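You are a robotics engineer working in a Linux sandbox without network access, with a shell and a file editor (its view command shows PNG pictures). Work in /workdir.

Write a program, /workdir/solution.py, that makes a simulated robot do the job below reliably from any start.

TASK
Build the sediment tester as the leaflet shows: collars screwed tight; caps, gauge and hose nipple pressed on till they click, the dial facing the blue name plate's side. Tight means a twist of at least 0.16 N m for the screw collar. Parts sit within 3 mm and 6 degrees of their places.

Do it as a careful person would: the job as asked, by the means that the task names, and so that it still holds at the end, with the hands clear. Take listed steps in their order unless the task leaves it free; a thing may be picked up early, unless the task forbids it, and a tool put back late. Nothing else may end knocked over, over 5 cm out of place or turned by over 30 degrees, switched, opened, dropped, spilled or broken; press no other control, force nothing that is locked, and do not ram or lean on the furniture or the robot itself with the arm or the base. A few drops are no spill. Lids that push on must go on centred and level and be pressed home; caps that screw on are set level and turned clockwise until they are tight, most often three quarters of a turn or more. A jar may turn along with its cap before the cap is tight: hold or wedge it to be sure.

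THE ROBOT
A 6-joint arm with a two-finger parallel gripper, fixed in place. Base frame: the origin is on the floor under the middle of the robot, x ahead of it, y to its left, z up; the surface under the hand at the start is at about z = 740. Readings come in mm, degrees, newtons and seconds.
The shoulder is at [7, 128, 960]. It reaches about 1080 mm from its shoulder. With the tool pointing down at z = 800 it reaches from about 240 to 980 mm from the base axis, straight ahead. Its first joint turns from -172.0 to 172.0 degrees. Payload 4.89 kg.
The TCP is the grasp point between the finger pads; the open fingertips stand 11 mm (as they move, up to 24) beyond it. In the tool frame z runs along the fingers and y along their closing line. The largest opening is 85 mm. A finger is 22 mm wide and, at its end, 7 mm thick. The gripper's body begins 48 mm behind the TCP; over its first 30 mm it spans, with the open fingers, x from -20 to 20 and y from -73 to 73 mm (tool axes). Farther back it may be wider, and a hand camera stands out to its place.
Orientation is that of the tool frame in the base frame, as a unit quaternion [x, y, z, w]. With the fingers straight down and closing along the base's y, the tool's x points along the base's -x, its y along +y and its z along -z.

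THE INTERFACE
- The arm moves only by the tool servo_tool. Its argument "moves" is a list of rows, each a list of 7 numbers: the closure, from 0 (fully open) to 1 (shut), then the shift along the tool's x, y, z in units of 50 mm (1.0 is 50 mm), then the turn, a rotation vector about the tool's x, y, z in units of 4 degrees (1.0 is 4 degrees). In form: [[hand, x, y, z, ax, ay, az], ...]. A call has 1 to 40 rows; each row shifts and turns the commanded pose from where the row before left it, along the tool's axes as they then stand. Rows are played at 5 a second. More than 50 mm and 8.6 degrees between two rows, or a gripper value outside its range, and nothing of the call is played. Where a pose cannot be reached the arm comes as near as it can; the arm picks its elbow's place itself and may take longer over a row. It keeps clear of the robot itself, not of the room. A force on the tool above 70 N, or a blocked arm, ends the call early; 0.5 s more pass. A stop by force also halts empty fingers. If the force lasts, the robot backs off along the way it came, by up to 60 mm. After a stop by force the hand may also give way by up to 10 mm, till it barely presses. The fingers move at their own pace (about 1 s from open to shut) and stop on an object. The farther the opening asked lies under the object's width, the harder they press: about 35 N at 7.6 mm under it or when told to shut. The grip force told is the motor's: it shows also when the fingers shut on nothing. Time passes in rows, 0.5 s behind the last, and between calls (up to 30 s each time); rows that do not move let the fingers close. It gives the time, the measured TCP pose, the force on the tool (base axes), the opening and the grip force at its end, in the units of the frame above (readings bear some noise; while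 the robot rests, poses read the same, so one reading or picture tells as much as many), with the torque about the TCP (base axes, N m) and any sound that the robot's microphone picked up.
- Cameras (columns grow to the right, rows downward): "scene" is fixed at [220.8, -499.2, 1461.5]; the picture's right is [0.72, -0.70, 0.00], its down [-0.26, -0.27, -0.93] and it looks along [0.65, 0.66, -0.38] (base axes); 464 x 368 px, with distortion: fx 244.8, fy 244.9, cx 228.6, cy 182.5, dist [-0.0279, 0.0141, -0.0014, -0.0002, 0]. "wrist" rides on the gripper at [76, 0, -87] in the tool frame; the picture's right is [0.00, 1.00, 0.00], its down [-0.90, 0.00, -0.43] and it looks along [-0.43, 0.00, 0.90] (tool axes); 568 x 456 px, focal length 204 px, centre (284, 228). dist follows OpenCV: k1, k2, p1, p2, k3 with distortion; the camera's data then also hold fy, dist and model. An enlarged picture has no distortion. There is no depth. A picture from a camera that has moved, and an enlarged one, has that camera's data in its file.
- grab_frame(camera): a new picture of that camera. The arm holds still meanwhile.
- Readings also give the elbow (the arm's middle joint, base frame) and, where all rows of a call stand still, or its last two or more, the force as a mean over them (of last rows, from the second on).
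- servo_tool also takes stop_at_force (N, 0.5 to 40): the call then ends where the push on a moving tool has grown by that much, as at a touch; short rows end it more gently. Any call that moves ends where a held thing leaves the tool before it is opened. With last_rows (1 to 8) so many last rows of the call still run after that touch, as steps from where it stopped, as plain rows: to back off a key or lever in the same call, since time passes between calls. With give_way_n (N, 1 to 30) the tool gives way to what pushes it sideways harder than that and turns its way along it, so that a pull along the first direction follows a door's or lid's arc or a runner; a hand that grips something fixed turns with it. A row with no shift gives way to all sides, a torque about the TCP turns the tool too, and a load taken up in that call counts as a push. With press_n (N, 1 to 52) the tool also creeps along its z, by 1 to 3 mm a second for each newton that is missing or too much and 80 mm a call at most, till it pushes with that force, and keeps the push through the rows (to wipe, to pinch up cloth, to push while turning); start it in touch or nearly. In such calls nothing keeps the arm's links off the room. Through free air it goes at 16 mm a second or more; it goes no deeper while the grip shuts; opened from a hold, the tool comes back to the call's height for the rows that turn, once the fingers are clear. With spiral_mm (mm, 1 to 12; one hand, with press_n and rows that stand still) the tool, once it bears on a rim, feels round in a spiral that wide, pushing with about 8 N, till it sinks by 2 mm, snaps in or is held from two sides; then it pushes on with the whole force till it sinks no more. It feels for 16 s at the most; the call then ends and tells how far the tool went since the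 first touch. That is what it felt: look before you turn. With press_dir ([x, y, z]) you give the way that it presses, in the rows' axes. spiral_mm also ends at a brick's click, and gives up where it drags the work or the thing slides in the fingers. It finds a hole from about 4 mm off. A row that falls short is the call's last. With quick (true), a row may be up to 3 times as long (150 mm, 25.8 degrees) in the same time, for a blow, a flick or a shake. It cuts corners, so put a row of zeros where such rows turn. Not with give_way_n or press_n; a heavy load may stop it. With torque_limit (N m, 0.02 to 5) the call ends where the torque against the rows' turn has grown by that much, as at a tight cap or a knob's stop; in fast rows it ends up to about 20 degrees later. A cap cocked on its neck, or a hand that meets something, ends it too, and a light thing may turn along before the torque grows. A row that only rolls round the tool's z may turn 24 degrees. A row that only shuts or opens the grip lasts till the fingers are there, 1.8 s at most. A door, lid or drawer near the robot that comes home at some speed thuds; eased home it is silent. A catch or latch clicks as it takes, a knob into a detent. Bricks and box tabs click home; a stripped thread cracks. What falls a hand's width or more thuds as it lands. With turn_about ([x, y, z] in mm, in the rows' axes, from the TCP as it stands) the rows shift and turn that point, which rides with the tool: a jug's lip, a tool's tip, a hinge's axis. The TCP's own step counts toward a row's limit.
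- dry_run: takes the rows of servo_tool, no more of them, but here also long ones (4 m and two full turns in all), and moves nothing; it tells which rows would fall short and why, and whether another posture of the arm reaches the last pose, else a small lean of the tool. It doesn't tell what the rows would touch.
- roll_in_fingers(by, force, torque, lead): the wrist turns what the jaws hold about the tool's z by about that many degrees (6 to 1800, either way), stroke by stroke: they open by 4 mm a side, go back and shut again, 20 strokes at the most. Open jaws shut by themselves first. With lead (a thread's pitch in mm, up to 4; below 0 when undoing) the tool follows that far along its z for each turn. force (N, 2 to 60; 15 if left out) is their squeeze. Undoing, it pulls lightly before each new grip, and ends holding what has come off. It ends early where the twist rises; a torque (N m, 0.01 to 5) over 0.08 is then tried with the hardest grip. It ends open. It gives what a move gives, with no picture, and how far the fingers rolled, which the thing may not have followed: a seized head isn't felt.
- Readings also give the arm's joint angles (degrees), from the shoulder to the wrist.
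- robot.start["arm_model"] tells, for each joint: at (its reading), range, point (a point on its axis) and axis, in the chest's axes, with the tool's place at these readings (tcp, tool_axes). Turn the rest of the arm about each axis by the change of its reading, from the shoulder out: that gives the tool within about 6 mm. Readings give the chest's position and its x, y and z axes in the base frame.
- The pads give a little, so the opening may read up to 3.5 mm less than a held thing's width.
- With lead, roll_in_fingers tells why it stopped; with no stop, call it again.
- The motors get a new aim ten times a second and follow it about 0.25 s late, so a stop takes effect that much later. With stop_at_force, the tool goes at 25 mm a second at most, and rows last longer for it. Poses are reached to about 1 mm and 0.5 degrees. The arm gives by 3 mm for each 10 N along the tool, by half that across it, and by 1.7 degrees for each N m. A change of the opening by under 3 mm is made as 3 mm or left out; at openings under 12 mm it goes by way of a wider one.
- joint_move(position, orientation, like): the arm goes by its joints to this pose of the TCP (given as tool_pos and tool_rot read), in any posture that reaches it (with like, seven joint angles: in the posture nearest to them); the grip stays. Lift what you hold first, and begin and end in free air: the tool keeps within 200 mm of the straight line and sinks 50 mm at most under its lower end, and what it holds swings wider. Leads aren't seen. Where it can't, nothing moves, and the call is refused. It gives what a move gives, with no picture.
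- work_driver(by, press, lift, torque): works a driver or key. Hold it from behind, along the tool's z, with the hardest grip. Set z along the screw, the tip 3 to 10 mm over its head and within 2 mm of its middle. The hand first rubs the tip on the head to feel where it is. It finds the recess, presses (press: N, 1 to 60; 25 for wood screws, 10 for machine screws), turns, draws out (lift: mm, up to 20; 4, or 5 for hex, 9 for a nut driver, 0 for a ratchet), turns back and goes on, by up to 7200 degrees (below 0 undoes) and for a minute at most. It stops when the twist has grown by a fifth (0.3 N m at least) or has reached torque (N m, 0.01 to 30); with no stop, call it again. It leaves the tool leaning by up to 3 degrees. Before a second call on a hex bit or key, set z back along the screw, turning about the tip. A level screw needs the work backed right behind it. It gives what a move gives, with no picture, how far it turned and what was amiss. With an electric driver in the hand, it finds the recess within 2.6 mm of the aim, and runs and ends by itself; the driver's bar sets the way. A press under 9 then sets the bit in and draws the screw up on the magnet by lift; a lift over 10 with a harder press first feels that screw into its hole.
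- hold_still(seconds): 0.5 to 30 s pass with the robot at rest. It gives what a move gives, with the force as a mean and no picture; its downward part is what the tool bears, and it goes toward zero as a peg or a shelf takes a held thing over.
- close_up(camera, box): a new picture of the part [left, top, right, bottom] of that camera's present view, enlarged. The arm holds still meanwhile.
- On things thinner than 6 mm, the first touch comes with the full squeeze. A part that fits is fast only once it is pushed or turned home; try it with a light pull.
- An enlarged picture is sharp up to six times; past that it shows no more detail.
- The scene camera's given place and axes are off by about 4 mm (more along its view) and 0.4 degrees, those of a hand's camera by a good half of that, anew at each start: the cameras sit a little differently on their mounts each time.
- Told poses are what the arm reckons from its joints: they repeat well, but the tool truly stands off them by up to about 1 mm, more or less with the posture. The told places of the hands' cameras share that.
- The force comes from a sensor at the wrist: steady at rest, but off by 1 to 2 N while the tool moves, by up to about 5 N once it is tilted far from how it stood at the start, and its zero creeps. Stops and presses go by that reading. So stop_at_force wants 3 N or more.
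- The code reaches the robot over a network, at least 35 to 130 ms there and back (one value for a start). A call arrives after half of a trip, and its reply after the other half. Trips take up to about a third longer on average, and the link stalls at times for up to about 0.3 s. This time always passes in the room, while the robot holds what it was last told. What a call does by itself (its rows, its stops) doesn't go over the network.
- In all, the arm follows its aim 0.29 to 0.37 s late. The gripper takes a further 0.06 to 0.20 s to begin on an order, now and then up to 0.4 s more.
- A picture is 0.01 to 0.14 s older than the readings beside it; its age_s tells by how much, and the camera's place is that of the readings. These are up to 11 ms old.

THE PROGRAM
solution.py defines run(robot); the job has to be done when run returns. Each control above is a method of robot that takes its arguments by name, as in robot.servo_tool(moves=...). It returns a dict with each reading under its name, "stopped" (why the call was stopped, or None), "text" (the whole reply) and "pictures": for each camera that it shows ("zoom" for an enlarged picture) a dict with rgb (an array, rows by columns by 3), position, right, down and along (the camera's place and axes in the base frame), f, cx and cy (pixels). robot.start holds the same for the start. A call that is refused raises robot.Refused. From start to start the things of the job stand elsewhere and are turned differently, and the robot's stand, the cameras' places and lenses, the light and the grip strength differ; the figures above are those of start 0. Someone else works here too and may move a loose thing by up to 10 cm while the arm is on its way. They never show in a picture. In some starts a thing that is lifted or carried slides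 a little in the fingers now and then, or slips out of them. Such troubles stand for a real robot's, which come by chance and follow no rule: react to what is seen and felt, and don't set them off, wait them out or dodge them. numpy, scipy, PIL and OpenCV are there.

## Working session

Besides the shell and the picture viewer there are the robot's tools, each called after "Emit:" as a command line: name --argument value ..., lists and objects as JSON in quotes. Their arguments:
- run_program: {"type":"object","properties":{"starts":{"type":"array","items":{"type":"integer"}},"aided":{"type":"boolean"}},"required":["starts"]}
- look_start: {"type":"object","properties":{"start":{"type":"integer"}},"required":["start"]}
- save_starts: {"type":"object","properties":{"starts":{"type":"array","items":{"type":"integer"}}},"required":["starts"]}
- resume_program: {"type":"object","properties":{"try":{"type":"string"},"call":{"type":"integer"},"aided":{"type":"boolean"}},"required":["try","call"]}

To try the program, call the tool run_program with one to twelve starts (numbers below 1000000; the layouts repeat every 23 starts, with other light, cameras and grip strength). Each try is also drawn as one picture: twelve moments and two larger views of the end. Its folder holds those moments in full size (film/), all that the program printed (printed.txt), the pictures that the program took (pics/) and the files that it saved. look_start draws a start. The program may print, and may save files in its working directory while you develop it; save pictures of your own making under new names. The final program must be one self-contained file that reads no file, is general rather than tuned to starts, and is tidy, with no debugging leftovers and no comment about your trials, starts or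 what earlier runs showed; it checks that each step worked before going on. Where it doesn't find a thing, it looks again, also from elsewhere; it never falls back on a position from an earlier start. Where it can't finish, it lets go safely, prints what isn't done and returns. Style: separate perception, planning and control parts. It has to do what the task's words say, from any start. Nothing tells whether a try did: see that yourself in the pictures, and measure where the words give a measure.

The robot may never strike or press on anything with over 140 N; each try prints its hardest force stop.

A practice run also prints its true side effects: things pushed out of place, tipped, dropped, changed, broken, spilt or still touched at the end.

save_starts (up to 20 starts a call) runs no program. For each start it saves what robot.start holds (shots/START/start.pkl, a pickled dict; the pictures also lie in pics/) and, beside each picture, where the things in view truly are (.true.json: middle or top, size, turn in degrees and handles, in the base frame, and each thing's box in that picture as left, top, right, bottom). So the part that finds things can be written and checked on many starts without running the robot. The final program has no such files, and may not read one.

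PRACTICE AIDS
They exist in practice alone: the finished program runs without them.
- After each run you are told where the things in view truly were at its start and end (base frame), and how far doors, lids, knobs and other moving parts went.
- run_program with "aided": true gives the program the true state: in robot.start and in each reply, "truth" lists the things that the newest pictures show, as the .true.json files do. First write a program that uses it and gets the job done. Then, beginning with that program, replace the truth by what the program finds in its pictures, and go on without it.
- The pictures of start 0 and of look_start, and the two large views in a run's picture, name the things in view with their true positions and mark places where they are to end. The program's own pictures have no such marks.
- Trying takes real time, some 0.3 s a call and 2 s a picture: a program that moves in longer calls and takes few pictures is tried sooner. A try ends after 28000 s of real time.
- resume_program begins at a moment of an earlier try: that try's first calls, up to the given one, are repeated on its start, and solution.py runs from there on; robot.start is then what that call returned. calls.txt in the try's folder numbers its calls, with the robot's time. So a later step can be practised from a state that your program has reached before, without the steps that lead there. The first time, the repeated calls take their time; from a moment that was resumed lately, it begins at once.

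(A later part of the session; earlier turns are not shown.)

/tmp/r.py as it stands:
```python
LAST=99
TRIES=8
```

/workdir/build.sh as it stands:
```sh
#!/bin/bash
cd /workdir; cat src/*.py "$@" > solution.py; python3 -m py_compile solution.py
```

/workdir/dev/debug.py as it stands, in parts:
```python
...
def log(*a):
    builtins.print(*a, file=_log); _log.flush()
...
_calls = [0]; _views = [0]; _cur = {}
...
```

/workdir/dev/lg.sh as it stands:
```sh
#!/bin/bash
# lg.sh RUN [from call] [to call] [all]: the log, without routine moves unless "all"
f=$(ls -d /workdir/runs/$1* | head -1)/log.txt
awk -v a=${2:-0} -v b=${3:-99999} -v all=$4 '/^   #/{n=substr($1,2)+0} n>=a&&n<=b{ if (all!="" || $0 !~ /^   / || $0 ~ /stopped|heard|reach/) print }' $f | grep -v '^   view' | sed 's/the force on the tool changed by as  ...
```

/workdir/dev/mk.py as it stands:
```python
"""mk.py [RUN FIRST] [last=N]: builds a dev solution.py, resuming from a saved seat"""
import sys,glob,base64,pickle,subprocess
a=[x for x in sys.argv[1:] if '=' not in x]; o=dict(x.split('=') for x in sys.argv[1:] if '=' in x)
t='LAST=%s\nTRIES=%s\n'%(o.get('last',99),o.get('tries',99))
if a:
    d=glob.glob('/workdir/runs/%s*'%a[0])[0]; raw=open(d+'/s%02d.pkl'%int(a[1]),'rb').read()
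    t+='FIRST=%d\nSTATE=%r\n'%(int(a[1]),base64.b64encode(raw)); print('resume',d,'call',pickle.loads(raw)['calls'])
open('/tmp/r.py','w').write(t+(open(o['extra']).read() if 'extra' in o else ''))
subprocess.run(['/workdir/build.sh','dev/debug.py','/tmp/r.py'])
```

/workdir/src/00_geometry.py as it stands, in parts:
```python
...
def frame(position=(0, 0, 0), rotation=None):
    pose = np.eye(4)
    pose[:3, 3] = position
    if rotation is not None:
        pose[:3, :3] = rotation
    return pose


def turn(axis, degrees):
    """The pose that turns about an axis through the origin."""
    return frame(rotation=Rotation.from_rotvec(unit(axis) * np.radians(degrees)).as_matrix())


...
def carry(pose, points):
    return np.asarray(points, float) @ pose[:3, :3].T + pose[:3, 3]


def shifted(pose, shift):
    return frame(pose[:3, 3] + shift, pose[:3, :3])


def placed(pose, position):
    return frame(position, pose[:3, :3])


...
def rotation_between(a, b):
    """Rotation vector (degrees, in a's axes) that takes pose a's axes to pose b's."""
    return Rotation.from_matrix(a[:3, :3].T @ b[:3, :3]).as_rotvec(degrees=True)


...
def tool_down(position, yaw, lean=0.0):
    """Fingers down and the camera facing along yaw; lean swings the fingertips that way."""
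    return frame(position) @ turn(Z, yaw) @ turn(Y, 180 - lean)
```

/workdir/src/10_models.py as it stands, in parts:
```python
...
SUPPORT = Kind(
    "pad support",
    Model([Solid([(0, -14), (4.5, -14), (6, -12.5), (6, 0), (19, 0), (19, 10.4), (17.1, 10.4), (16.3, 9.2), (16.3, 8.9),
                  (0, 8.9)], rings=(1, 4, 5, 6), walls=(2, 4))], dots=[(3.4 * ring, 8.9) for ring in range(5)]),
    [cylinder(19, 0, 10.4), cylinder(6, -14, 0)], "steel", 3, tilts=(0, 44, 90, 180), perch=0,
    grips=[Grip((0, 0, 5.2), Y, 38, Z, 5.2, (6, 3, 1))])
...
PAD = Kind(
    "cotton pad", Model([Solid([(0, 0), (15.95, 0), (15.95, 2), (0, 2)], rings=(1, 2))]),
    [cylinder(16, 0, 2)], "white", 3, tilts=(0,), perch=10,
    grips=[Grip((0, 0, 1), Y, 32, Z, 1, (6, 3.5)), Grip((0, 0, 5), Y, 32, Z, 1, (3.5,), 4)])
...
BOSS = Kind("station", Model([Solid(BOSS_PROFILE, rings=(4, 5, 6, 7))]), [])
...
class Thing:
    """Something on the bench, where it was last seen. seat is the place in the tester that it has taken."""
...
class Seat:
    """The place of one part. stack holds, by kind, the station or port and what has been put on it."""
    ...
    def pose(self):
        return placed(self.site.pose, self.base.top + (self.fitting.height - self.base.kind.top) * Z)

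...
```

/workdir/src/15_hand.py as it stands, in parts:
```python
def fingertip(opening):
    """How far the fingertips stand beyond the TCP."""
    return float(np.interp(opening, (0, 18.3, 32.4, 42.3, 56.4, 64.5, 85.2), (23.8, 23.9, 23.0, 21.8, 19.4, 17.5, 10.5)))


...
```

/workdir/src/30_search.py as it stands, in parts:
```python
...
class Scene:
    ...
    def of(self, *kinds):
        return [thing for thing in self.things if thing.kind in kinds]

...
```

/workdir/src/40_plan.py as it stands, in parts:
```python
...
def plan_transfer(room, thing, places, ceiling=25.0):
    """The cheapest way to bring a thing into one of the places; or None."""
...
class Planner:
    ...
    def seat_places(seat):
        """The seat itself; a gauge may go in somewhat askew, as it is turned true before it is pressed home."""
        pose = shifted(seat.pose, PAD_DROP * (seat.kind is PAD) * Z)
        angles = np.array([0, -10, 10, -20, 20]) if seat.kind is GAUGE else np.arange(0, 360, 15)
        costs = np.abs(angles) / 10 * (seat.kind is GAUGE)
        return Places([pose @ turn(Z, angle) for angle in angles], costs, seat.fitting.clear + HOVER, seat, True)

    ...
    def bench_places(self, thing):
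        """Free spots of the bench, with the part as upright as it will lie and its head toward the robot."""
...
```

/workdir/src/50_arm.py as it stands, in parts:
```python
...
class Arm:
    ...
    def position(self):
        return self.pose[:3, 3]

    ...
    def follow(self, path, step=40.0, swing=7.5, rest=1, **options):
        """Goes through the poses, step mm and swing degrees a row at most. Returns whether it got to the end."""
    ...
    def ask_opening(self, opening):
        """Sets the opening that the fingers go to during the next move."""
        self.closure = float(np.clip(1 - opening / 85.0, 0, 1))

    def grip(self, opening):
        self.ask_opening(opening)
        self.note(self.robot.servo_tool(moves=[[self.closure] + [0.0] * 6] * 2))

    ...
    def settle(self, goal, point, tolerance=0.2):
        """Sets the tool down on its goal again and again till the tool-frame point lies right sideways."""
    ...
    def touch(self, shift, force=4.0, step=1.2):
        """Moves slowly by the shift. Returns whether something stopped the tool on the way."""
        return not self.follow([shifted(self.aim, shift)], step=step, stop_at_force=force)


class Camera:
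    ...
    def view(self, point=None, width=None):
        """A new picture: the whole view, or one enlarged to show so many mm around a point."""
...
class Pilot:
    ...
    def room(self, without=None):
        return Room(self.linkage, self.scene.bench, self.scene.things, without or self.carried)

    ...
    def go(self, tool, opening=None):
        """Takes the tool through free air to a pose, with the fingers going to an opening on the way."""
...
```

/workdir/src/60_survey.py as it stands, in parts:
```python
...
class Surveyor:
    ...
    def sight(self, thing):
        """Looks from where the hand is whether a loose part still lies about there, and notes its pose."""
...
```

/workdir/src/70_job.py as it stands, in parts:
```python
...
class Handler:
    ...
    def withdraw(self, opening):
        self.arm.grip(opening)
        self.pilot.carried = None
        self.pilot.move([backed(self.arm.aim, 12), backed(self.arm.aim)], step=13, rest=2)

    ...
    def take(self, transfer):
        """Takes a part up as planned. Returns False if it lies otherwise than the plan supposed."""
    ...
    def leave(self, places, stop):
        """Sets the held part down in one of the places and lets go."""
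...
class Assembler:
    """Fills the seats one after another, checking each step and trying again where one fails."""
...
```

```bash
cd /workdir && dev/lg.sh 034_start6 60 245 | cut -c1-140 | grep -v "^FIX" | head -70
```

```text
IDENT v47 hose nipple [881.3 -20.8 748.9] tilt 90 dir -68 merit 0.55 2.0s
SEAT 0 pad support try 1 call 66 09:28:11 cpu 76
PLAN 1.7s pad support [593.1 503. 751.8] tilt 45 dir -45 seat [1. -0. 26.] [-0.1 0. -1.] | lean 37 roll 60 open 52 c 2.7 | lean 8 roll 5 ope
SIGHT v48 pad support [592.9 502.5 752.] tilt 45 dir -44 d [-0.14 -0.54 0.13] rot 0.5 m 0.86
 #73 t150 [611.3 486.2 899.3] F [0.1 0.9 -1.] Tw -0.00 w 24.3 0.1 stopped in row 4: the held thing left the tool
PRINT pad support: it is not in the fingers
SEAT 0 pad support try 2 call 75 09:28:26 cpu 78
IDENT v50 pad support [615.5 516.1 752.2] tilt 180 dir 9 merit 0.57 1.9s
IDENT v51 pad support [614.9 515.9 752.2] tilt 180 dir 100 merit 0.63 2.1s
PLAN 1.0s pad support [514.7 606.6 758.4] tilt 0 dir -0 seat [0. -0. 27.] [-0. 0. -1.] | lean 0 roll -2 open 52 c 1.0 | lean 0 roll 4 open 5
SIGHT v52 pad support [514.8 606.3 758.6] tilt 0 dir -0 d [0.08 -0.29 0.21] rot 0.1 m 1.07
STAND v53 station [656.39 371.59 819.81] d [-0.16 -0.37 -0.09] axis [-0. -0.] yaw 31.5 m 0.68
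HAND v54 pad support [-0.32 -0.01 26.48] d [0.19 -0.39 0.09] rot [0. 0. 0.] m 0.87
STAND v54 station [656.42 371.6 820.01] d [0.03 0.01 0.2] axis [0.2 0.1] yaw 31.5 m 0.67
 #95 t192 [656.9 372. 846.9] F [0.5 0.2 0.8] Tw 0.01 w 37.6 43.7 stopped in row 17: FORCE
LOWER True [0.43 -0.14 0.29] F [0.5 0.2 0.8]
STAND v55 pad support [657.02 372.18 820.32] d [-0.21 0.2 -0.1] axis [-0.1 -0.] yaw -28.3 m 0.99
SEAT 1 pad support try 1 call 98 09:29:03 cpu 84
PLAN 0.6s pad support [538.4 696.6 752.3] tilt 0 dir -0 seat [0. -0. 25.] [-0. 0. -1.] | lean 0 roll 1 open 52 c 0.7 | lean 0 roll 3 open 52
SIGHT v56 pad support [538.6 695.9 752.6] tilt 0 dir -0 d [0.28 -0.69 0.35] rot 0.1 m 1.15
STAND v57 station [579.69 324.64 819.81] d [-0.11 -0.32 -0.09] axis [0.1 -0.] yaw 31.5 m 0.72
HAND v58 pad support [0.22 -0.04 25.95] d [0.12 0.23 0.19] rot [-0.3 -0. -0.] m 0.88
STAND v58 station [579.7 324.61 819.92] d [0.01 -0.02 0.11] axis [0.3 -0.] yaw 31.5 m 0.72
 #114 t226 [579.7 324.2 846.5] F [0.3 -0.1 0.9] Tw 0.01 w 37.6 44.6 stopped in row 15: FORCE
LOWER False [-0.08 -0.26 1.87] F [0.3 -0.1 0.9]
STAND v59 station [579.74 324.58 819.85] d [0.03 -0.03 -0.06] axis [0.3 -0.] yaw 31.5 m 0.72
HAND v60 pad support [0.22 -0.04 25.97] d [-0. 0. 0.02] rot [-0. -0. -0.] m 0.87
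STAND v60 station [579.74 324.6 820.01] d [0. 0.02 0.16] axis [0.5 0.2] yaw 31.5 m 0.71
 #124 t241 [579.7 324.6 846.2] F [0.1 0. 1.2] Tw 0.02 w 37.6 43.8 stopped in row 15: FORCE
LOWER True [-0.26 0.13 1.46] F [0.1 0. 1.2]
STAND v61 pad support [579.6 324.23 820.53] d [0.14 -0.21 0.3] axis [-0.1 0.] yaw -28.7 m 1.06
SEAT 2 pad support try 1 call 127 09:30:06 cpu 86
PLAN 2.2s pad support [615. 515.9 752.3] tilt 180 dir 136 park [-0. 0. 16.] [0. -0. 1.] | lean 0 roll 48 open 52 c 1.1 | lean 0 roll 2 open 
SIGHT v62 pad support [615.2 515.8 752.5] tilt 180 dir 10 d [0.25 -0.11 0.15] rot 0.1 m 0.66
HAND v63 pad support [0.15 -0.01 16.56] d [0.22 -0.23 -0.05] rot [-0.1 -0.1 -0.] m 0.75
 #138 t269 [642.3 158.6 767.2] F [-0.1 0. 1.] Tw 0.02 w 37.6 43.0 stopped in row 8: FORCE
LOWER True [-0.21 0.05 0.74] F [-0.1 0. 1.]
SEAT 2 pad support try 2 call 140 09:30:30 cpu 89
PLAN 2.2s pad support [642.2 158.6 752.4] tilt 180 dir 52 park [-0. 0. 16.] [0. -0. 1.] | lean 0 roll 2 open 52 c 1.1 | lean 0 roll 2 open 5
SIGHT v64 pad support [642.3 158.6 752.5] tilt 180 dir 44 d [0.08 0.01 0.04] rot 0.0 m 0.62
HAND v65 pad support [0.01 -0.01 16.34] d [0.14 0.2 -0.08] rot [0.1 0. 0.] m 0.74
 #150 t290 [642.2 158.3 767.2] F [0.2 -0.1 0.8] Tw 0.02 w 37.6 44.0 stopped in row 7: FORCE
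LOWER True [-0.37 0.14 0.77] F [0.2 -0.1 0.8]
SEAT 2 pad support try 3 call 152 09:30:50 cpu 91
PLAN 1.7s pad support [642.1 158.3 752.7] tilt 180 dir -171 park [-0. 0. 16.] [0. -0. 1.] | lean 0 roll 2 open 52 c 1.0 | lean 0 roll 2 open
SIGHT v66 pad support [642.1 158.3 752.6] tilt 180 dir -177 d [-0.01 0.04 -0.05] rot 0.1 m 0.62
 #158 t305 [642.2 158.5 791.8] F [0.2 -0.1 -0.1] Tw -0.01 w 23.9 0.1 stopped in row 4: the held thing left the tool
PRINT pad support: it is not in the fingers
SEAT 2 pad support try 4 call 160 09:31:03 cpu 93
IDENT v68 pad support [642.1 159. 752.2] tilt 180 dir 78 merit 0.46 1.7s
IDENT v69 pad support [641.9 158.7 752.3] tilt 180 dir 25 merit 0.62 2.1s
PLAN 1.5s pad support [642.2 158.8 751.8] tilt 180 dir 37 park [-0. 0. 16.] [0. -0. 1.] | lean 0 roll 2 open 52 c 1.2 | lean 0 roll 2 open 5
SIGHT v70 pad support [642. 158.9 752.] tilt 180 dir 25 d [-0.13 0.09 0.26] rot 0.1 m 0.62
HAND v71 pad support [-0.18 0.02 16.02] d [0.13 -0.08 -0.66] rot [0. -0.1 0.] m 0.78
 #181 t344 [642.2 158.5 766.7] F [-0.1 0.2 1.3] Tw 0.01 w 37.2 44.0 stopped in row 8: FORCE
LOWER True [-0.23 0.07 0.85] F [-0.1 0.2 1.3]
SEAT 2 pad support try 5 call 183 09:31:40 cpu 100
PLAN 2.2s pad support [642.4 158.5 752.5] tilt 180 dir 11 park [-0. 0. 16.] [0. -0. 1.] | lean 0 roll 2 open 52 c 1.1 | lean 0 roll 2 open 5
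SIGHT v72 pad support [642.4 158.5 752.4] tilt 180 dir 12 d [-0.03 -0.01 -0.06] rot 0.0 m 0.63
HAND v73 pad support [-0.18 0.05 15.91] d [0.22 0.3 -0.06] rot [-0.1 0.1 -0.] m 0.77
 #198 t371 [642.1 157.9 766.8] F [-0.1 0.3 0.6] Tw 0.02 w 36.9 43.8 stopped in row 7: FORCE
LOWER True [-0.45 -0.12 0.36] F [-0.1 0.3 0.6]
SEAT 2 pad support try 6 call 200 09:32:03 cpu 102
PLAN 1.6s pad support [642.3 158. 752.7] tilt 180 dir -54 park [-0. 0. 16.] [0. -0. 1.] | lean 0 roll -13 open 52 c 1.0 | lean 0 roll 2 open
SIGHT v74 pad support [642.4 158.1 752.6] tilt 180 dir -44 d [0.13 0.11 -0.05] rot 0.1 m 0.61
HAND v75 pad support [0.22 -0.05 16.51] d [-0.28 -0.23 0.15] rot [-0.5 -0. -0.] m 0.75
 #211 t394 [641.8 158.7 767.] F [0.1 -0.2 1.] Tw -0.00 w 38.0 44.3 stopped in row 8: FORCE
LOWER True [-0.25 0.01 0.34] F [0.1 -0.2 1.]
SEAT 2 pad support try 7 call 213 09:32:24 cpu 104
PLAN 2.2s pad support [641.6 158.5 752.3] tilt 180 dir 19 park [-0. 0. 16.] [0. -0. 1.] | lean 0 roll 2 open 52 c 1.1 | lean 0 roll 2 open 5
```

```bash
cd /workdir && dev/lg.sh 034_start1 160 205 all | cut -c1-130
```

```text
 #160 t297 [728.1 232.9 902.1] F [-0. -0.2 -0.3] Tw -0.01 w 45.6 0.1
STAND v67 cotton pad [726.96 233.56 829.35] d [-0.97 0.04 0.06] axis [2.1 -1.4] yaw -135.4 m 0.78
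SEAT 4 cotton pad try 1 call 161 09:31:08 cpu 88
PLAN 0.6s cotton pad [373.6 459.3 771.5] tilt 0 dir 0 seat [0. -0. 21.] [-0. 0. -1.] | lean 0 roll -3 open 46 c 0.8 | lean 1 roll 
 #162 t303 [373.3 458.9 841.] F [0.3 0.5 0.] Tw 0.02 w 45.6 0.0
SIGHT v68 cotton pad [373.3 458.5 771.6] tilt 0 dir -0 d [-0.29 -0.79 0.07] rot 0.0 m 0.78
 #164 t306 [373. 458.2 798.2] F [-0.6 0.4 0.5] Tw 0.00 w 45.6 0.0
 #165 t308 [373.1 458.3 791.3] F [-0.2 0.4 -0.1] Tw 0.01 w 45.6 0.1
 #166 t309 [373.1 458.3 791.4] F [-0.1 0.4 0.] Tw 0.01 w 32.0 17.0
 #167 t310 [373.2 458.3 816.3] F [-0.4 0.4 -0.6] Tw -0.01 w 32.0 17.0
 #168 t312 [444.1 463.5 976.7] F [-0.1 0.3 -0.3] Tw -0.00 w 28.9 0.1 heard: thud stopped in row 7: the held thing left the tool
PRINT cotton pad: it is not in the fingers
 #169 t314 [443.9 463.5 976.6] F [-0.4 0.2 -0.2] Tw 0.01 w 28.9 0.1
 #170 t316 [444. 463.6 1026.8] F [0.4 0.4 -0.6] Tw 0.00 w 28.9 0.1
SEAT 4 cotton pad try 2 call 170 09:31:23 cpu 89
 #171 t317 [422.6 506.9 1068.1] F [-0.2 0.4 0.] Tw -0.00 w 85.2 0.1
FIX v69 pad board pad board [422. 506.5 750.2] tilt 0 dir 44 0.53
IDENT v70 cotton pad [359.6 518.9 761.5] tilt 0 dir 0 merit 0.86 2.8s
PLAN 0.5s cotton pad [359.6 518.9 761.5] tilt 0 dir 0 seat [0. -0. 25.] [-0. 0. -1.] | lean 0 roll 2 open 46 c 2.2 | lean 1 roll -
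 #174 t324 [359.8 518.7 834.7] F [0.2 0.5 -0.3] Tw 0.02 w 46.4 0.0
SIGHT v71 cotton pad [359.2 518.6 761.6] tilt 0 dir 0 d [-0.48 -0.3 0.15] rot 0.0 m 0.77
 #176 t326 [359.4 518.7 791.8] F [-0.3 0.7 0.4] Tw 0.02 w 46.4 0.0
 #177 t328 [359.1 518.5 784.8] F [0.1 0.4 -0.2] Tw 0.01 w 46.4 0.0
 #178 t329 [359.1 518.5 784.9] F [0. 0.5 -0.2] Tw 0.01 w 36.4 0.1
 #179 t332 [359.5 518.5 782.6] F [0.1 0.2 0.4] Tw -0.00 w 36.4 0.1 stopped in row 9: FORCE
 #180 t333 [359.1 518.6 783.2] F [-0.3 0.3 1.5] Tw 0.01 w 31.6 0.7
 #181 t334 [359. 518.5 782.6] F [-0.4 0.2 1.2] Tw 0.01 w 36.4 0.1
 #182 t336 [359.3 519.1 784.5] F [-0.8 0.6 3.] Tw -0.00 w 30.4 0.6
 #183 t337 [359.3 519.1 784.7] F [-0.1 0.5 0.1] Tw 0.01 w 36.4 0.0
 #184 t339 [359.3 519.1 784.7] F [-0.1 0.5 -0.] Tw 0.02 w 30.4 0.1
 #185 t340 [359.3 519.1 784.7] F [-0.2 0.5 -0.1] Tw 0.01 w 36.4 0.0
PRINT cotton pad: it is not in the fingers
 #186 t342 [359.3 519.1 784.7] F [-0.1 0.5 -0.1] Tw 0.01 w 36.4 0.0
 #187 t343 [358.8 518.6 832.3] F [0.2 0.2 -0.4] Tw 0.00 w 36.4 0.0
SEAT 4 cotton pad try 3 call 187 09:31:56 cpu 93
 #188 t346 [423.7 507.8 1068.2] F [-0.2 0. -0.1] Tw -0.00 w 85.2 0.1
FIX v72 pad board pad board [422.7 507. 750.2] tilt 0 dir 44 0.54
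IDENT v73 cotton pad [359.7 519. 761.4] tilt 0 dir 0 merit 0.84 2.7s
PLAN 0.5s cotton pad [359.7 519. 761.4] tilt 0 dir 0 seat [0. -0. 25.] [-0. 0. -1.] | lean 0 roll 2 open 46 c 2.2 | lean 1 roll -2
 #191 t352 [359. 518.9 835.] F [0.5 0.7 -0.1] Tw 0.02 w 46.0 0.1
SIGHT v74 cotton pad [359.4 518.6 761.6] tilt 0 dir -0 d [-0.24 -0.39 0.16] rot 0.0 m 0.77
 #193 t355 [359.1 519.3 792.4] F [0. 0.4 0.2] Tw 0.01 w 46.0 0.1
 #194 t356 [359.2 519.2 785.2] F [0.2 0.1 0.1] Tw 0.02 w 46.0 0.0
 #195 t358 [359.2 519.2 785.2] F [0.1 0.1 0.1] Tw 0.02 w 36.8 0.0
 #196 t360 [359. 519.1 782.8] F [0.2 0.2 1.] Tw 0.01 w 37.2 0.0 stopped in row 9: FORCE
 #197 t361 [359. 519.3 783.5] F [-0.3 0.4 2.] Tw 0.02 w 31.2 0.4
 #198 t363 [359.2 519.1 782.7] F [0.1 0.1 1.2] Tw 0.02 w 36.0 0.1
 #199 t364 [358.7 519.3 784.] F [-0.6 0.4 2.3] Tw 0.02 w 30.4 0.6
 #200 t365 [359.1 518.6 782.7] F [-0.1 0.2 1.4] Tw 0.01 w 36.4 0.1
 #201 t367 [359.1 518.6 783.9] F [0.1 0.3 1.8] Tw 0.01 w 30.8 1.0
 #202 t368 [359.3 518.6 783.] F [-0. 0.6 0.4] Tw 0.00 w 36.8 0.1
PRINT cotton pad: it is not in the fingers
 #203 t370 [359.3 518.6 783.] F [-0.1 0.6 -0.3] Tw 0.01 w 36.8 0.1
 #204 t372 [359. 518.6 832.1] F [0.1 0.4 -0.8] Tw -0.00 w 36.8 0.0
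SEAT 4 cotton pad try 4 call 204 09:32:35 cpu 97
 #205 t374 [426.4 507.8 1067.8] F [-0.2 0.3 0.] Tw -0.00 w 85.2 0.1
FIX v75 pad board pad board [422.1 506.7 750.2] tilt 0 dir 44 0.55
IDENT v76 cotton pad [358.6 519.9 761.4] tilt 0 dir 0 merit 0.85 2.7s
PLAN 0.5s cotton pad [358.6 519.9 761.4] tilt 0 dir 0 seat [0. -0. 25.] [-0. 0. -1.] | lean 0 roll 2 open 46 c 2.2 | lean 1 roll -
```

```bash
cd /workdir
cat > /tmp/e.py <<'E'
def _x(self, seat):
    pilot, arm, H, sc = self.pilot, self.arm, self.handler, self.scene
    pad = sc.of(PAD)[0]
    places = self.planner.bench_places(pad)
    tr = plan_transfer(self.planner.room(pad), pad, places)
    H.take(tr); pilot.go(shifted(tr.leave.tool, 25 * Z)); arm.touch(-35 * Z); pad.pose = arm.pose @ pilot.held; H.withdraw(46)
    pad.pose[2, 3] = sc.bench
    def zto(z):
        for k in range(8):
            if abs(arm.position[2] - z) < 0.12: break
            a = shifted(arm.aim, (z - arm.position[2]) * Z)
            arm.follow([shifted(a, 1.5 * Z), a], rest=0)
        return k
    for rep in range(2):
      for w0, dz, ask in VARS:
        _cur['call'] = _calls[0]
        self.surveyor.sight(pad)
        tool = placed(arm.aim, pad.pose[:3, 3] + (fingertip(32) + 3) * Z)
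        arm.ask_opening(w0 + 4); arm.follow([tool], step=13); arm.grip(w0); arm.settle(tool, np.zeros(3))
        arm.touch(-8 * Z, 3, step=0.5); z0, f0, wo = arm.position[2], arm.force[2], arm.opening
        base = z0 + fingertip(32) - fingertip(wo)
        k = zto(base + dz) if dz is not None else 0
        z1, f1 = arm.position[2], arm.force[2]
        arm.grip(ask); r = (arm.position[2] - base, arm.force[2], arm.opening, arm.squeeze)
        arm.follow([shifted(arm.aim, 20 * Z)], step=5)
        log('P w0 %.1f dz %s ask %.1f | z0 %.1f f %.1f | k%d z %.1f f %.1f |' % (wo, dz, ask, z0, f0, k, z1 - base, f1), 'z %.1f f %.1f w %.1f s %.1f' % r, '| up w %.1f s %.1f' % (arm.opening, arm.squeeze))
        arm.follow([shifted(arm.aim, -18.5 * Z)], step=5); arm.grip(46); arm.follow([shifted(arm.aim, 50 * Z)], step=20, rest=2)
    raise KeyError('for development')
VARS = [(35.5, None, 31), (35.5, 0.3, 31), (35.5, 0.3, 30), (35.5, 0.3, 29), (35.5, 0.0, 30), (35.5, 0.6, 30.5), (35.5, -1.5, 30), (35.5, -4, 30), (35.5, 0.2, 26)]
Assembler.fill = _x
E
python3 dev/mk.py 029 0 extra=/tmp/e.py
```

```text
resume /workdir/runs/029_start0 call 64
```

Emit:
resume_program --try "029_start0" --call 64

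```text
start 0: the program ran to its end; ended at 639 s after 340 calls; force stops 0; side effects: none; picture: runs/035_start0/film.png
truly, at the start (base frame, mm): tester manifold middle [603.0, 293.0, 780.0], turned 59.0 degrees; pad support middle [361.0, 628.0, 752.0], turned 85.0 degrees; cotton pad middle [342.0, 446.0, 771.0], turned -43.0 degrees; filter funnel middle [869.0, 109.0, 797.0], turned -44.0 degrees; pad support middle [489.0, 505.0, 758.0], turned -43.0 degrees; cotton pad middle [391.0, 400.0, 771.0], turned -43.0 degrees; filter funnel middle [930.0, 49.0, 797.0], turned -44.0 degrees; pad support middle [584.0, 492.0, 752.0], turned 77.0 degrees; cotton pad middle [441.0, 353.0, 771.0], turned -43.0 degrees; filter funnel middle [991.0, -10.0, 797.0], turned -44.0 degrees; screw collar middle [819.0, 57.0, 774.0], turned -44.0 degrees; dust cap middle [391.0, 499.0, 766.0], turned -43.0 degrees; screw collar middle [880.0, -2.0, 774.0], turned -44.0 degrees; dust cap middle [440.0, 452.0, 766.0], turned -43.0 degrees; screw collar middle [941.0, -62.0, 774.0], turned -44.0 degrees; dust cap middle [490.0, 406.0, 766.0], turned -43.0 degrees
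truly, at the end (base frame, mm): tester manifold middle [603.0, 293.0, 780.0], turned 59.0 degrees; pad support middle [361.0, 628.0, 752.0], turned 85.0 degrees; cotton pad middle [342.0, 446.0, 771.0], turned -43.0 degrees; filter funnel middle [869.0, 109.0, 797.0], turned -44.0 degrees; pad support middle [489.0, 505.0, 758.0], turned -43.0 degrees; cotton pad middle [392.0, 399.0, 771.0], turned -43.0 degrees; filter funnel middle [930.0, 49.0, 797.0], turned -44.0 degrees; pad support middle [584.0, 492.0, 752.0], turned 77.0 degrees; cotton pad middle [663.0, 145.0, 741.0], turned -79.0 degrees; filter funnel middle [991.0, -10.0, 797.0], turned -44.0 degrees; screw collar middle [819.0, 57.0, 774.0], turned -44.0 degrees; dust cap middle [391.0, 499.0, 766.0], turned -43.0 degrees; screw collar middle [880.0, -2.0, 774.0], turned -44.0 degrees; dust cap middle [440.0, 452.0, 766.0], turned -43.0 degrees; screw collar middle [941.0, -62.0, 774.0], turned -44.0 degrees; dust cap middle [490.0, 406.0, 766.0], turned -43.0 degrees
#74 pad support: it is not in the fingers
#404 'for development'
#404 views 64 real 419 cpu 29
```

```bash
cd /workdir && grep -E "^P |^PRINT" runs/035*/log.txt
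```

```text
PRINT pad support: it is not in the fingers
P w0 35.7 dz None ask 31.0 | z0 763.3 f 0.7 | k0 z -0.4 f 0.7 | z -0.0 f 1.3 w 31.5 s 0.3 | up w 31.5 s 0.0
P w0 35.7 dz 0.3 ask 31.0 | z0 763.2 f 0.0 | k1 z 0.3 f 0.5 | z 0.3 f 0.8 w 31.5 s 0.1 | up w 31.5 s 0.0
P w0 35.7 dz 0.3 ask 30.0 | z0 763.1 f 1.2 | k7 z 0.6 f 0.9 | z 0.9 f 1.4 w 30.9 s 1.0 | up w 30.3 s 0.1
P w0 35.7 dz 0.3 ask 29.0 | z0 763.4 f 0.5 | k7 z 0.8 f 0.5 | z 2.0 f 3.4 w 25.5 s 0.1 | up w 29.7 s 0.0
P w0 35.7 dz 0.0 ask 30.0 | z0 763.3 f 0.6 | k7 z 0.3 f -0.1 | z 1.0 f 1.1 w 30.9 s 0.6 | up w 30.3 s 0.1
P w0 35.7 dz 0.6 ask 30.5 | z0 763.4 f 1.0 | k3 z 0.7 f -0.1 | z 1.0 f 0.8 w 30.3 s 0.0 | up w 30.3 s 0.0
P w0 35.7 dz -1.5 ask 30.0 | z0 763.3 f 0.7 | k7 z -0.6 f 19.5 | z 1.9 f 20.9 w 21.3 s 1.8 | up w 30.0 s 0.1
P w0 36.0 dz -4 ask 30.0 | z0 763.5 f 1.8 | k7 z -8.9 f 43.7 | z -11.2 f 40.9 w 64.8 s 22.4 | up w 27.3 s 2.8
P w0 35.1 dz 0.2 ask 26.0 | z0 763.4 f 0.9 | k7 z 0.3 f 0.3 | z 2.2 f 3.7 w 26.1 s 0.0 | up w 26.4 s 0.0
P w0 35.1 dz None ask 31.0 | z0 763.4 f 0.9 | k0 z -0.4 f 0.9 | z 0.0 f 1.5 w 31.5 s 1.4 | up w 31.2 s 0.1
P w0 35.1 dz 0.3 ask 31.0 | z0 763.2 f 0.6 | k1 z 0.3 f -0.5 | z 0.4 f -0.4 w 31.2 s 0.5 | up w 31.2 s 0.0
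P w0 35.1 dz 0.3 ask 30.0 | z0 763.4 f 0.2 | k4 z 0.3 f 0.3 | z 0.5 f 0.9 w 30.9 s 0.7 | up w 30.3 s 0.0
P w0 35.1 dz 0.3 ask 29.0 | z0 763.4 f 0.5 | k3 z 0.3 f 0.3 | z 1.2 f 2.0 w 29.7 s 0.9 | up w 29.1 s 0.1
P w0 35.1 dz 0.0 ask 30.0 | z0 763.5 f 1.2 | k6 z 0.0 f 0.6 | z 0.5 f 1.8 w 30.9 s 1.0 | up w 30.3 s 0.1
P w0 35.1 dz 0.6 ask 30.5 | z0 763.3 f 1.1 | k3 z 0.6 f 0.8 | z 1.1 f 1.6 w 30.3 s 1.0 | up w 30.3 s 0.0
P w0 35.1 dz -1.5 ask 30.0 | z0 763.4 f 1.2 | k7 z -0.6 f 20.0 | z 0.7 f 21.6 w 29.7 s 3.7 | up w 30.9 s 0.2
P w0 36.0 dz -4 ask 30.0 | z0 763.2 f 1.7 | k7 z -0.4 f 63.7 | z -0.2 f 65.8 w 33.9 s 20.4 | up w 28.5 s 0.1
P w0 36.0 dz 0.2 ask 26.0 | z0 763.4 f 1.7 | k4 z 0.2 f -0.1 | z 2.0 f 3.4 w 24.3 s 0.1 | up w 24.3 s 0.0
PRINT 'for development'
PRINT views 64 real 419 cpu 29
```

```bash
cd /workdir && ls runs/028*/; tail -60 runs/028*/log.txt | cut -c1-135 | grep -v "^   view"; tail -32 runs/028*/solution.py 2>/dev/null | cut -c1-200
```

```text
calls.txt
film
film.png
log.txt
pics
printed.txt
solution.py
v
   #337 t609 [751.2 169.1 766.9] F [0.4 0.4 0. ] Tw -0.02 w 31.6 0.0
   #338 t610 [751.5 169.  767.8] F [-0.3  0.  -0.4] Tw -0.02 w 31.6 0.1
   #339 t612 [751.2 168.8 773.4] F [-0.3  0.  -0.3] Tw -0.02 w 31.6 0.1
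GRIP 10 31 dz 0.5 w 31.6 0.1 F 7.9 | z 3.1 w 31.6 0.1 F 0.3 | z 4.3 w 31.6 0.0 F 0.0 | z 5.2 w 31.6 0.1 F -0.4 | z 10.8 w 31.6 0.1 F -0
HAND v116 cotton pad [ 0.08  0.15 34.11] d [ 0.49  0.44 10.63] rot [-0.1 -0.3 -0. ] m 0.72
   #341 t613 [751.1 168.8 773.3] F [-0.3 -0.1 -0.2] Tw -0.02 w 40.8 0.1
   #342 t614 [751.5 169.2 788.9] F [ 0.   0.5 -0.2] Tw -0.02 w 40.8 0.1
   #343 t616 [752.3 169.5 789.9] F [-0.   0.4 -0.1] Tw -0.02 w 36.8 0.0
SIGHT v117 cotton pad [750.9 169.  740.6] tilt 0 dir 0 d [-0.41 -0.36 -0.04] rot 0.0 m 0.73
   #345 t618 [750.9 168.6 765.5] F [-0.3  0.   1. ] Tw -0.02 w 36.8 0.1
   #346 t620 [750.8 168.7 762.6] F [-0.3  0.1  1.2] Tw -0.02 w 36.8 0.0 stopped in row 10: the force on the tool changed by as much as 
   #347 t621 [750.9 168.8 762.6] F [-1.8  0.   7.1] Tw -0.01 w 36.8 0.3
   #348 t623 [751.1 168.7 763.1] F [-1.5  0.   8. ] Tw -0.04 w 31.6 4.7
   #349 t624 [751.1 168.7 763.1] F [-0.1  0.5  3.2] Tw 0.00 w 31.6 4.5
   #350 t625 [751.1 168.9 763.2] F [0.2 0.2 0.7] Tw -0.02 w 31.6 3.9
   #351 t626 [751.3 168.8 764.2] F [0.4 0.1 0.4] Tw -0.02 w 31.6 3.6
   #352 t628 [751.1 168.6 770.3] F [ 0.3  0.5 -0.6] Tw -0.01 w 31.6 4.3
GRIP 10 30.5 dz 0.5 w 31.6 4.7 F 8.0 | z 0.5 w 31.6 4.5 F 3.2 | z 0.6 w 31.6 3.9 F 0.7 | z 1.6 w 31.6 3.6 F 0.4 | z 7.7 w 31.6 4.3 F -0
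HAND v118 cotton pad [-0.07  0.14 23.8 ] d [0.34 0.21 0.29] rot [-0.3 -0.6 -0. ] m 0.76
   #354 t630 [751.2 168.6 763.1] F [0.  0.  0.5] Tw -0.02 w 31.6 3.9 stopped in row 9: the force on the tool changed by as much as was 
   #355 t632 [751.2 168.6 763.1] F [-0.2  0.   0.3] Tw -0.02 w 40.0 0.1
   #356 t633 [751.  168.4 777.7] F [-0.3  0.3 -0.2] Tw -0.02 w 40.0 0.1
   #357 t634 [750.7 169.6 786.8] F [-0.4  0.1  0.2] Tw -0.01 w 36.0 0.1
SIGHT v119 cotton pad [751.1 168.7 740.6] tilt 0 dir 0 d [ 0.21 -0.39  0.03] rot 0.0 m 0.73
   #359 t636 [750.  168.3 765.1] F [0.  0.3 0.3] Tw -0.02 w 36.0 0.0
   #360 t638 [750.9 168.6 762.7] F [0.  0.4 0.9] Tw -0.01 w 36.0 0.0 stopped in row 9: the force on the tool changed by as much as was 
   #361 t640 [751.  168.7 762.5] F [-2.1  1.  15. ] Tw -0.01 w 36.8 1.3
   #362 t642 [751.2 168.5 763.1] F [-2.5  0.7 16.1] Tw -0.01 w 31.6 1.9
   #363 t643 [750.8 168.3 763.2] F [1.6 0.8 2.2] Tw -0.02 w 31.6 1.5
   #364 t644 [750.6 168.2 763.2] F [ 0.   0.2 -0.1] Tw -0.01 w 31.6 1.2
   #365 t646 [750.6 168.2 764.2] F [0.2 0.3 0. ] Tw -0.02 w 31.6 1.3
   #366 t647 [750.7 168.2 770. ] F [-0.6  0.1 -0.4] Tw -0.00 w 31.6 1.6
GRIP 25 31.4 dz 0.6 w 31.6 1.9 F 16.1 | z 0.7 w 31.6 1.5 F 2.2 | z 0.7 w 31.6 1.2 F -0.1 | z 1.7 w 31.6 1.3 F 0.0 | z 7.5 w 31.6 1.6 F 
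HAND v120 cotton pad [-0.2   0.19 23.83] d [-0.02  0.17  0.34] rot [ 0.1 -0.5  0. ] m 0.76
   #368 t650 [750.8 168.5 763.2] F [0.  0.2 1. ] Tw -0.02 w 31.6 2.3 stopped in row 9: the force on the tool changed by as much as was 
   #369 t651 [750.8 168.5 763.1] F [-0.2  0.2  0.6] Tw -0.02 w 40.4 0.0
   #370 t652 [750.9 168.3 778.5] F [ 0.3  0.3 -0.3] Tw -0.01 w 40.4 0.1
   #371 t653 [750.6 168.2 786.9] F [-0.2  0.4 -0.4] Tw -0.00 w 36.4 0.0
SIGHT v121 cotton pad [750.4 168.4 740.6] tilt 0 dir 0 d [-0.73 -0.23 -0.01] rot 0.0 m 0.72
   #373 t655 [750.4 168.9 765.4] F [0.  0.3 0.3] Tw -0.03 w 36.4 0.1
   #374 t657 [750.5 168.9 762.7] F [0.1 0.4 1.3] Tw -0.03 w 36.4 0.1 stopped in row 9: the force on the tool changed by as much as was 
   #375 t659 [750.7 169.2 762.5] F [-3.8  0.6 15.5] Tw -0.02 w 37.2 2.1
   #376 t661 [750.9 168.9 763.2] F [-2.4  1.  15.9] Tw 0.01 w 31.6 14.0
   #377 t663 [750.6 168.4 763.2] F [-0.1 -0.1  0.9] Tw 0.00 w 31.6 3.0 stopped in row 5: the held thing left the tool
   #378 t665 [750.4 168.2 764.1] F [ 0.2  0.1 -0.3] Tw 0.00 w 31.6 2.3
   #379 t666 [750.4 168.3 765.4] F [-0.3  0.3 -0.3] Tw -0.01 w 31.6 2.3
   #380 t667 [750.4 168.3 771.3] F [ 0.   0.  -0.3] Tw 0.00 w 31.6 1.9
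GRIP 25 30.5 dz 0.7 w 31.6 14.0 F 15.9 | z 0.7 w 31.6 3.0 F 0.9 | z 1.6 w 31.6 2.3 F -0.3 | z 2.9 w 31.6 2.3 F -0.3 | z 8.8 w 31.6 1.9 
HAND v122 cotton pad [ 0.21  0.13 23.76] d [ 0.24 -0.63  0.16] rot [-0.4 -0.4 -0. ] m 0.74
   #382 t670 [750.4 168.2 763.1] F [-0.1  0.4  0.3] Tw -0.01 w 31.6 2.4 stopped in row 9: the force on the tool changed by as much as w
   #383 t671 [750.4 168.2 763. ] F [-0.3  0.2  0.2] Tw -0.01 w 40.0 0.1
   #384 t672 [750.3 168.4 778.1] F [ 0.   0.  -0.3] Tw -0.01 w 40.0 0.0
PRINT views 122 real 229 cpu 4
            sc.things = [Thing(KINDS[n], p) for n, p, _ in d['things']]
            a.seats = seats_on(sc.of(MANIFOLD)[0]); a.arm.aim, a.arm.closure = d['aim'], d['closure']
            for s, p in zip(a.seats, d['sites']): next(iter(s.stack.values())).pose = p
            for t, (_, _, i) in zip(sc.things, d['things']):
                if i is not None: t.seat = a.seats[i]; t.seat.stack[t.kind] = t; t.seat.done = True
        Assembler.prepare = prepare
    try: _run(spy)
    except Exception as e: print(e if 'for development' in str(e) else traceback.format_exc()[-900:])
    print('views', _views[0], 'real %.0f cpu %.0f' % (time.time() - t0, time.process_time()))
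LAST=99
TRIES=99
FIRST=5
STATE=b'gASVLjcAAAAAAAB9lCiMBWJlbmNolIwWbnVtcHkuX2NvcmUubXVsdGlhcnJheZSMBnNjYWxhcpSTlIwFbnVtcHmUjAVkdHlwZZSTlIwCZjiUiYiHlFKUKEsDjAE8lE5OTkr/////Sv////9LAHSUYkMIpEeounIdh0CUhpRSlIwEZ3JleZRoAowMX3JlY29u
def build(a):
    a.prepare(); arm=a.arm; pilot=a.pilot; arm.aim=arm.pose.copy(); _calls[0]=232; _views[0]=100
    pad=[t for t in a.scene.of(PAD) if not t.seat][0]; pad.pose=frame((752,170.5,a.scene.bench))
    for force,ask,op in ((2,32.2,36),(2,31.8,36),(2,31.4,36),(2,31,36),(2,30.5,36),(10,31.8,36),(10,31.4,36),(10,31,36),(10,30.5,36),(25,31.4,36),(25,30.5,36)):
        tool=tool_down(pad.pose[:3,3]+fingertip(op)*Z,135)
        pilot.go(backed(tool,25),op); a.surveyor.sight(pad)
        tool=tool_down(pad.pose[:3,3]+fingertip(op)*Z,135)
        pilot.move([backed(tool,3)],step=8); arm.touch(-6*Z,3,step=.6)
        arm.follow([shifted(arm.aim,-.3*force*Z)],step=2); z=arm.position[2]
        arm.grip(ask); out=['GRIP %s %s dz %.1f w %.1f %.1f F %.1f |'%(force,ask,arm.position[2]-z,arm.opening,arm.squeeze,arm.force[2])]
        held=inverse(arm.pose)@pad.pose
        for d in (.3*force,1,1,6):
            arm.follow([shifted(arm.aim,d*Z)],step=2); out.append('z %.1f w %.1f %.1f F %.1f |'%(arm.position[2]-z,arm.opening,arm.squeeze,arm.force[2]))
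        log(*out)
        v=a.camera.view(carry(arm.pose,held[:3,3]),60)
        find_in_hand(v,PAD,held)
        if arm.squeeze>1: arm.touch(-12*Z,3)
        arm.grip(40); arm.follow([backed(arm.aim,15)])
Assembler.build=build
```

```bash
cd /workdir && grep -h GRIP runs/028*/log.txt | cut -c1-75; grep -A5 "SIGHT.*cotton" runs/030*/log.txt | grep "^   #" | cut -c1-100 | awk '$NF>1'; head -24 runs/035*/log.txt | cut -c1-130
```

```text
GRIP 2 32.2 dz 0.4 w 32.8 1.0 F 3.2 | z 0.4 w 32.8 0.2 F 0.4 | z 0.5 w 32.8
GRIP 2 31.8 dz 0.5 w 31.6 1.6 F 3.1 | z 0.5 w 31.6 1.7 F 2.9 | z 0.5 w 31.6
GRIP 2 31.4 dz 0.5 w 31.6 3.6 F 3.5 | z 0.5 w 31.6 3.3 F 3.2 | z 0.5 w 31.6
GRIP 2 31 dz 0.5 w 31.6 1.9 F 3.3 | z 0.5 w 31.6 1.8 F 2.6 | z 0.5 w 31.6 1
GRIP 2 30.5 dz 0.5 w 31.6 5.2 F 3.1 | z 0.5 w 31.6 5.1 F 2.8 | z 0.2 w 31.6
GRIP 10 31.8 dz 0.6 w 31.6 8.0 F 6.8 | z 3.6 w 31.6 6.6 F -0.5 | z 4.5 w 31
GRIP 10 31.4 dz 0.5 w 31.6 2.8 F 7.8 | z 0.5 w 31.6 2.8 F 3.0 | z 0.6 w 31.
GRIP 10 31 dz 0.5 w 31.6 0.1 F 7.9 | z 3.1 w 31.6 0.1 F 0.3 | z 4.3 w 31.6 
GRIP 10 30.5 dz 0.5 w 31.6 4.7 F 8.0 | z 0.5 w 31.6 4.5 F 3.2 | z 0.6 w 31.
GRIP 25 31.4 dz 0.6 w 31.6 1.9 F 16.1 | z 0.7 w 31.6 1.5 F 2.2 | z 0.7 w 31
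GRIP 25 30.5 dz 0.7 w 31.6 14.0 F 15.9 | z 0.7 w 31.6 3.0 F 0.9 | z 1.6 w 3
   #128 t232 [441.  354.2 792.4] F [ 0.1 -0.8 -0.1] Tw -0.00 w 32.1 20.5
   #129 t234 [441.1 354.2 817. ] F [ 0.   0.1 -0.1] Tw 0.01 w 32.1 20.4
   #130 t237 [678.1 310.5 893.3] F [ 0.2  0.3 -0.3] Tw -0.01 w 32.1 20.0
   #151 t266 [391.2 400.6 791.1] F [-0.2  0.3  0.2] Tw -0.02 w 32.1 20.6
   #152 t267 [391.2 400.6 815.8] F [-0.3 -0.5 -0.3] Tw -0.01 w 32.1 20.1
   #153 t270 [629.6 234.1 893.7] F [-0.  -0.1 -0.3] Tw 0.01 w 32.1 20.1
   #171 t296 [341.1 447.2 792. ] F [-0.3 -0.  -0.4] Tw -0.00 w 32.1 20.2
   #172 t298 [341.1 447.  816.6] F [-0.1  0.8 -0.1] Tw 0.01 w 32.1 19.6
   #173 t302 [724.2 388.9 893.5] F [ 0.3 -0.4  0.4] Tw 0.01 w 32.1 20.0
   #64 t121 [721.3  49.1 870.7] F [ 0.3 -0.9 -0.1] Tw 0.01 w 85.2 0.1 3.62 times; it has an f, cx and cy of its own
   #65 t134 [391.7 400.7 845.3] F [-0.4  0.5  0. ] Tw -0.02 w 46.5 0.2
   view 45
SIGHT v45 cotton pad [391.1 400.4 772. ] tilt 0 dir -0 d [-0.82 -0.68  0.17] rot 0.1 m 0.75
   #67 t136 [391.3 400.2 802.7] F [0.2 0.6 0.4] Tw 0.00 w 46.5 0.0
   #68 t138 [391.5 400.1 795.9] F [-0.3  0.5  0. ] Tw -0.01 w 46.5 0.0
   #69 t140 [391.5 400.1 795.9] F [-0.2  0.3  0.2] Tw -0.01 w 36.3 0.0
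   #70 t142 [391.4 399.8 790.5] F [-0.1 -0.3  0. ] Tw -0.01 w 36.3 0.0
   #71 t144 [391.4 399.8 790.5] F [ 0.  -0.2 -0.1] Tw -0.01 w 32.1 1.3
   #72 t145 [391.5 399.8 790.5] F [ 0.  -0.2 -0.1] Tw -0.00 w 36.9 0.1
   #73 t147 [391.4 399.8 790.6] F [ 0.1 -0.2  0. ] Tw -0.01 w 32.1 4.4 stopped in row 2: the held thing left the tool
   #74 t148 [391.3 400.3 815.2] F [-0.3 -0.1 -0.1] Tw -0.01 w 30.3 0.0 stopped in row 4: the held thing left the tool
PRINT pad support: it is not in the fingers
   #75 t150 [391.2 400.2 815.2] F [-0.3  0.1 -0.1] Tw 0.00 w 30.3 0.1
   #76 t152 [391.  399.9 864.9] F [ 0.5  0.2 -0.1] Tw -0.01 w 30.3 0.0
   #77 t171 [441.7 354.3 845.4] F [0.6 0.  0.3] Tw -0.01 w 46.5 0.0
   view 46
SIGHT v46 cotton pad [441.4 354.2 772. ] tilt 0 dir -0 d [-0.24 -0.75  0.17] rot 0.1 m 0.75
   #79 t174 [441.2 353.8 802.4] F [0.8 0.2 0.6] Tw -0.01 w 46.5 0.1
   #80 t176 [441.5 353.6 795.7] F [0.  0.1 0.5] Tw -0.02 w 46.5 0.0
   #81 t177 [441.5 353.6 795.7] F [ 0.1 -0.1  0.6] Tw -0.01 w 36.3 0.1
   #82 t180 [441.3 353.7 791. ] F [-0.1  0.2  0.9] Tw -0.01 w 36.3 0.2
   #83 t181 [441.2 353.7 791. ] F [-0.2  0.1  0.8] Tw -0.01 w 32.1 3.9
   #84 t183 [441.3 353.6 815.3] F [ 0.3  0.1 -0.3] Tw -0.01 w 32.1 3.5
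```

```bash
cd /workdir && cat > /tmp/e.py <<'E'
def _x(self, seat):
    pilot, arm, H, sc = self.pilot, self.arm, self.handler, self.scene
    pad = sc.of(PAD)[0]
    tr = plan_transfer(self.planner.room(pad), pad, self.planner.seat_places(Seat(SUPPORT, {BOSS: Thing(BOSS, frame((660, 145, 800)))})))
    H.take(tr); pilot.go(tool_down((660, 145, 790), 190)); arm.touch(-35 * Z); pad.pose = arm.pose @ pilot.held; H.withdraw(46)
    pad.pose = frame((*pad.pose[:2, 3], sc.bench))
    for yaw, lean, tilt, pre, ask in VARS:
        _cur['call'] = _calls[0]
        aim = lambda up: tool_down(pad.pose[:3, 3], yaw, lean) @ turn(X, tilt) @ frame((11 * np.sign(lean), 0, -fingertip(32)))
        pilot.go(shifted(aim(0), 40 * Z), 42); self.surveyor.sight(pad)
        tool = shifted(aim(0), 3 * Z)
        arm.follow([tool], step=13); arm.grip(35.5); arm.settle(tool, np.zeros(3))
        arm.touch(-8 * Z, 3, step=0.5)
        if pre: arm.follow([shifted(arm.aim, -.3 * pre * Z)], step=2)
        z0, f0, wo = arm.position[2], arm.force[2], arm.opening
        rot = rotation_between(tool_down((0, 0, 0), yaw, lean), arm.pose)
        arm.grip(ask); r = (arm.position[2] - z0, arm.force[2], arm.opening, arm.squeeze)
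        v = self.camera.view(carry(arm.pose, 23 * Z), 45)
        arm.follow([shifted(arm.aim, 20 * Z)], step=5)
        log('P', v.id, yaw, lean, tilt, pre, ask, rot[:2].round(1), 'z0 %.1f f %.1f |' % (z0, f0), 'z %.1f f %.1f w %.1f s %.1f' % r, '| up w %.1f s %.1f' % (arm.opening, arm.squeeze))
        arm.follow([shifted(arm.aim, (-18.5 + .3 * pre) * Z)], step=5); arm.grip(42)
    raise KeyError('for development')
VARS = [(190, 0, 0, 3, 31), (190, 0, 0, 8, 31), (135, 0, 0, 3, 31), (135, 0, 0, 8, 31), (190, 0, .6, 3, 31), (190, 0, -.6, 3, 31), (190, 10, 0, 3, 31), (190, -10, 0, 3, 31),
        (190, 30, 0, 3, 31), (190, -30, 0, 3, 31), (190, 45, 0, 3, 31), (190, 0, 0, 3, 30), (190, 0, 0, 14, 31), (190, 0, 0, 14, 30.5)]
Assembler.fill = _x
E
python3 dev/mk.py 029 0 extra=/tmp/e.py
```

```text
resume /workdir/runs/029_start0 call 64
```

Emit:
resume_program --try "029_start0" --call 64

```text
start 0: the program ran to its end; ended at 474 s after 237 calls; force stops 1, the hardest at 73 N; side effects: none; picture: runs/036_start0/film.png
truly, at the start (base frame, mm): tester manifold middle [603.0, 293.0, 780.0], turned 59.0 degrees; pad support middle [361.0, 628.0, 752.0], turned 85.0 degrees; cotton pad middle [342.0, 446.0, 771.0], turned -43.0 degrees; filter funnel middle [869.0, 109.0, 797.0], turned -44.0 degrees; pad support middle [489.0, 505.0, 758.0], turned -43.0 degrees; cotton pad middle [391.0, 400.0, 771.0], turned -43.0 degrees; filter funnel middle [930.0, 49.0, 797.0], turned -44.0 degrees; pad support middle [584.0, 492.0, 752.0], turned 77.0 degrees; cotton pad middle [441.0, 353.0, 771.0], turned -43.0 degrees; filter funnel middle [991.0, -10.0, 797.0], turned -44.0 degrees; screw collar middle [819.0, 57.0, 774.0], turned -44.0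 degrees; dust cap middle [391.0, 499.0, 766.0], turned -43.0 degrees; screw collar middle [880.0, -2.0, 774.0], turned -44.0 degrees; dust cap middle [440.0, 452.0, 766.0], turned -43.0 degrees; screw collar middle [941.0, -62.0, 774.0], turned -44.0 degrees; dust cap middle [490.0, 406.0, 766.0], turned -43.0 degrees
truly, at the end (base frame, mm): tester manifold middle [603.0, 293.0, 780.0], turned 59.0 degrees; pad support middle [361.0, 628.0, 752.0], turned 85.0 degrees; cotton pad middle [342.0, 446.0, 771.0], turned -43.0 degrees; filter funnel middle [869.0, 109.0, 797.0], turned -44.0 degrees; pad support middle [489.0, 505.0, 758.0], turned -43.0 degrees; cotton pad middle [659.0, 147.0, 741.0], turned 111.0 degrees; filter funnel middle [930.0, 49.0, 797.0], turned -44.0 degrees; pad support middle [584.0, 492.0, 752.0], turned 77.0 degrees; cotton pad middle [441.0, 353.0, 771.0], turned -43.0 degrees; filter funnel middle [991.0, -10.0, 797.0], turned -44.0 degrees; screw collar middle [819.0, 57.0, 774.0], turned -44.0 degrees; dust cap middle [391.0, 499.0, 766.0], turned -43.0 degrees; screw collar middle [880.0, -2.0, 774.0], turned -44.0 degrees; dust cap middle [440.0, 452.0, 766.0], turned -43.0 degrees; screw collar middle [941.0, -62.0, 774.0], turned -44.0 degrees; dust cap middle [490.0, 406.0, 766.0], turned -43.0 degrees
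#301 'for development'
#301 views 73 real 264 cpu 2
```

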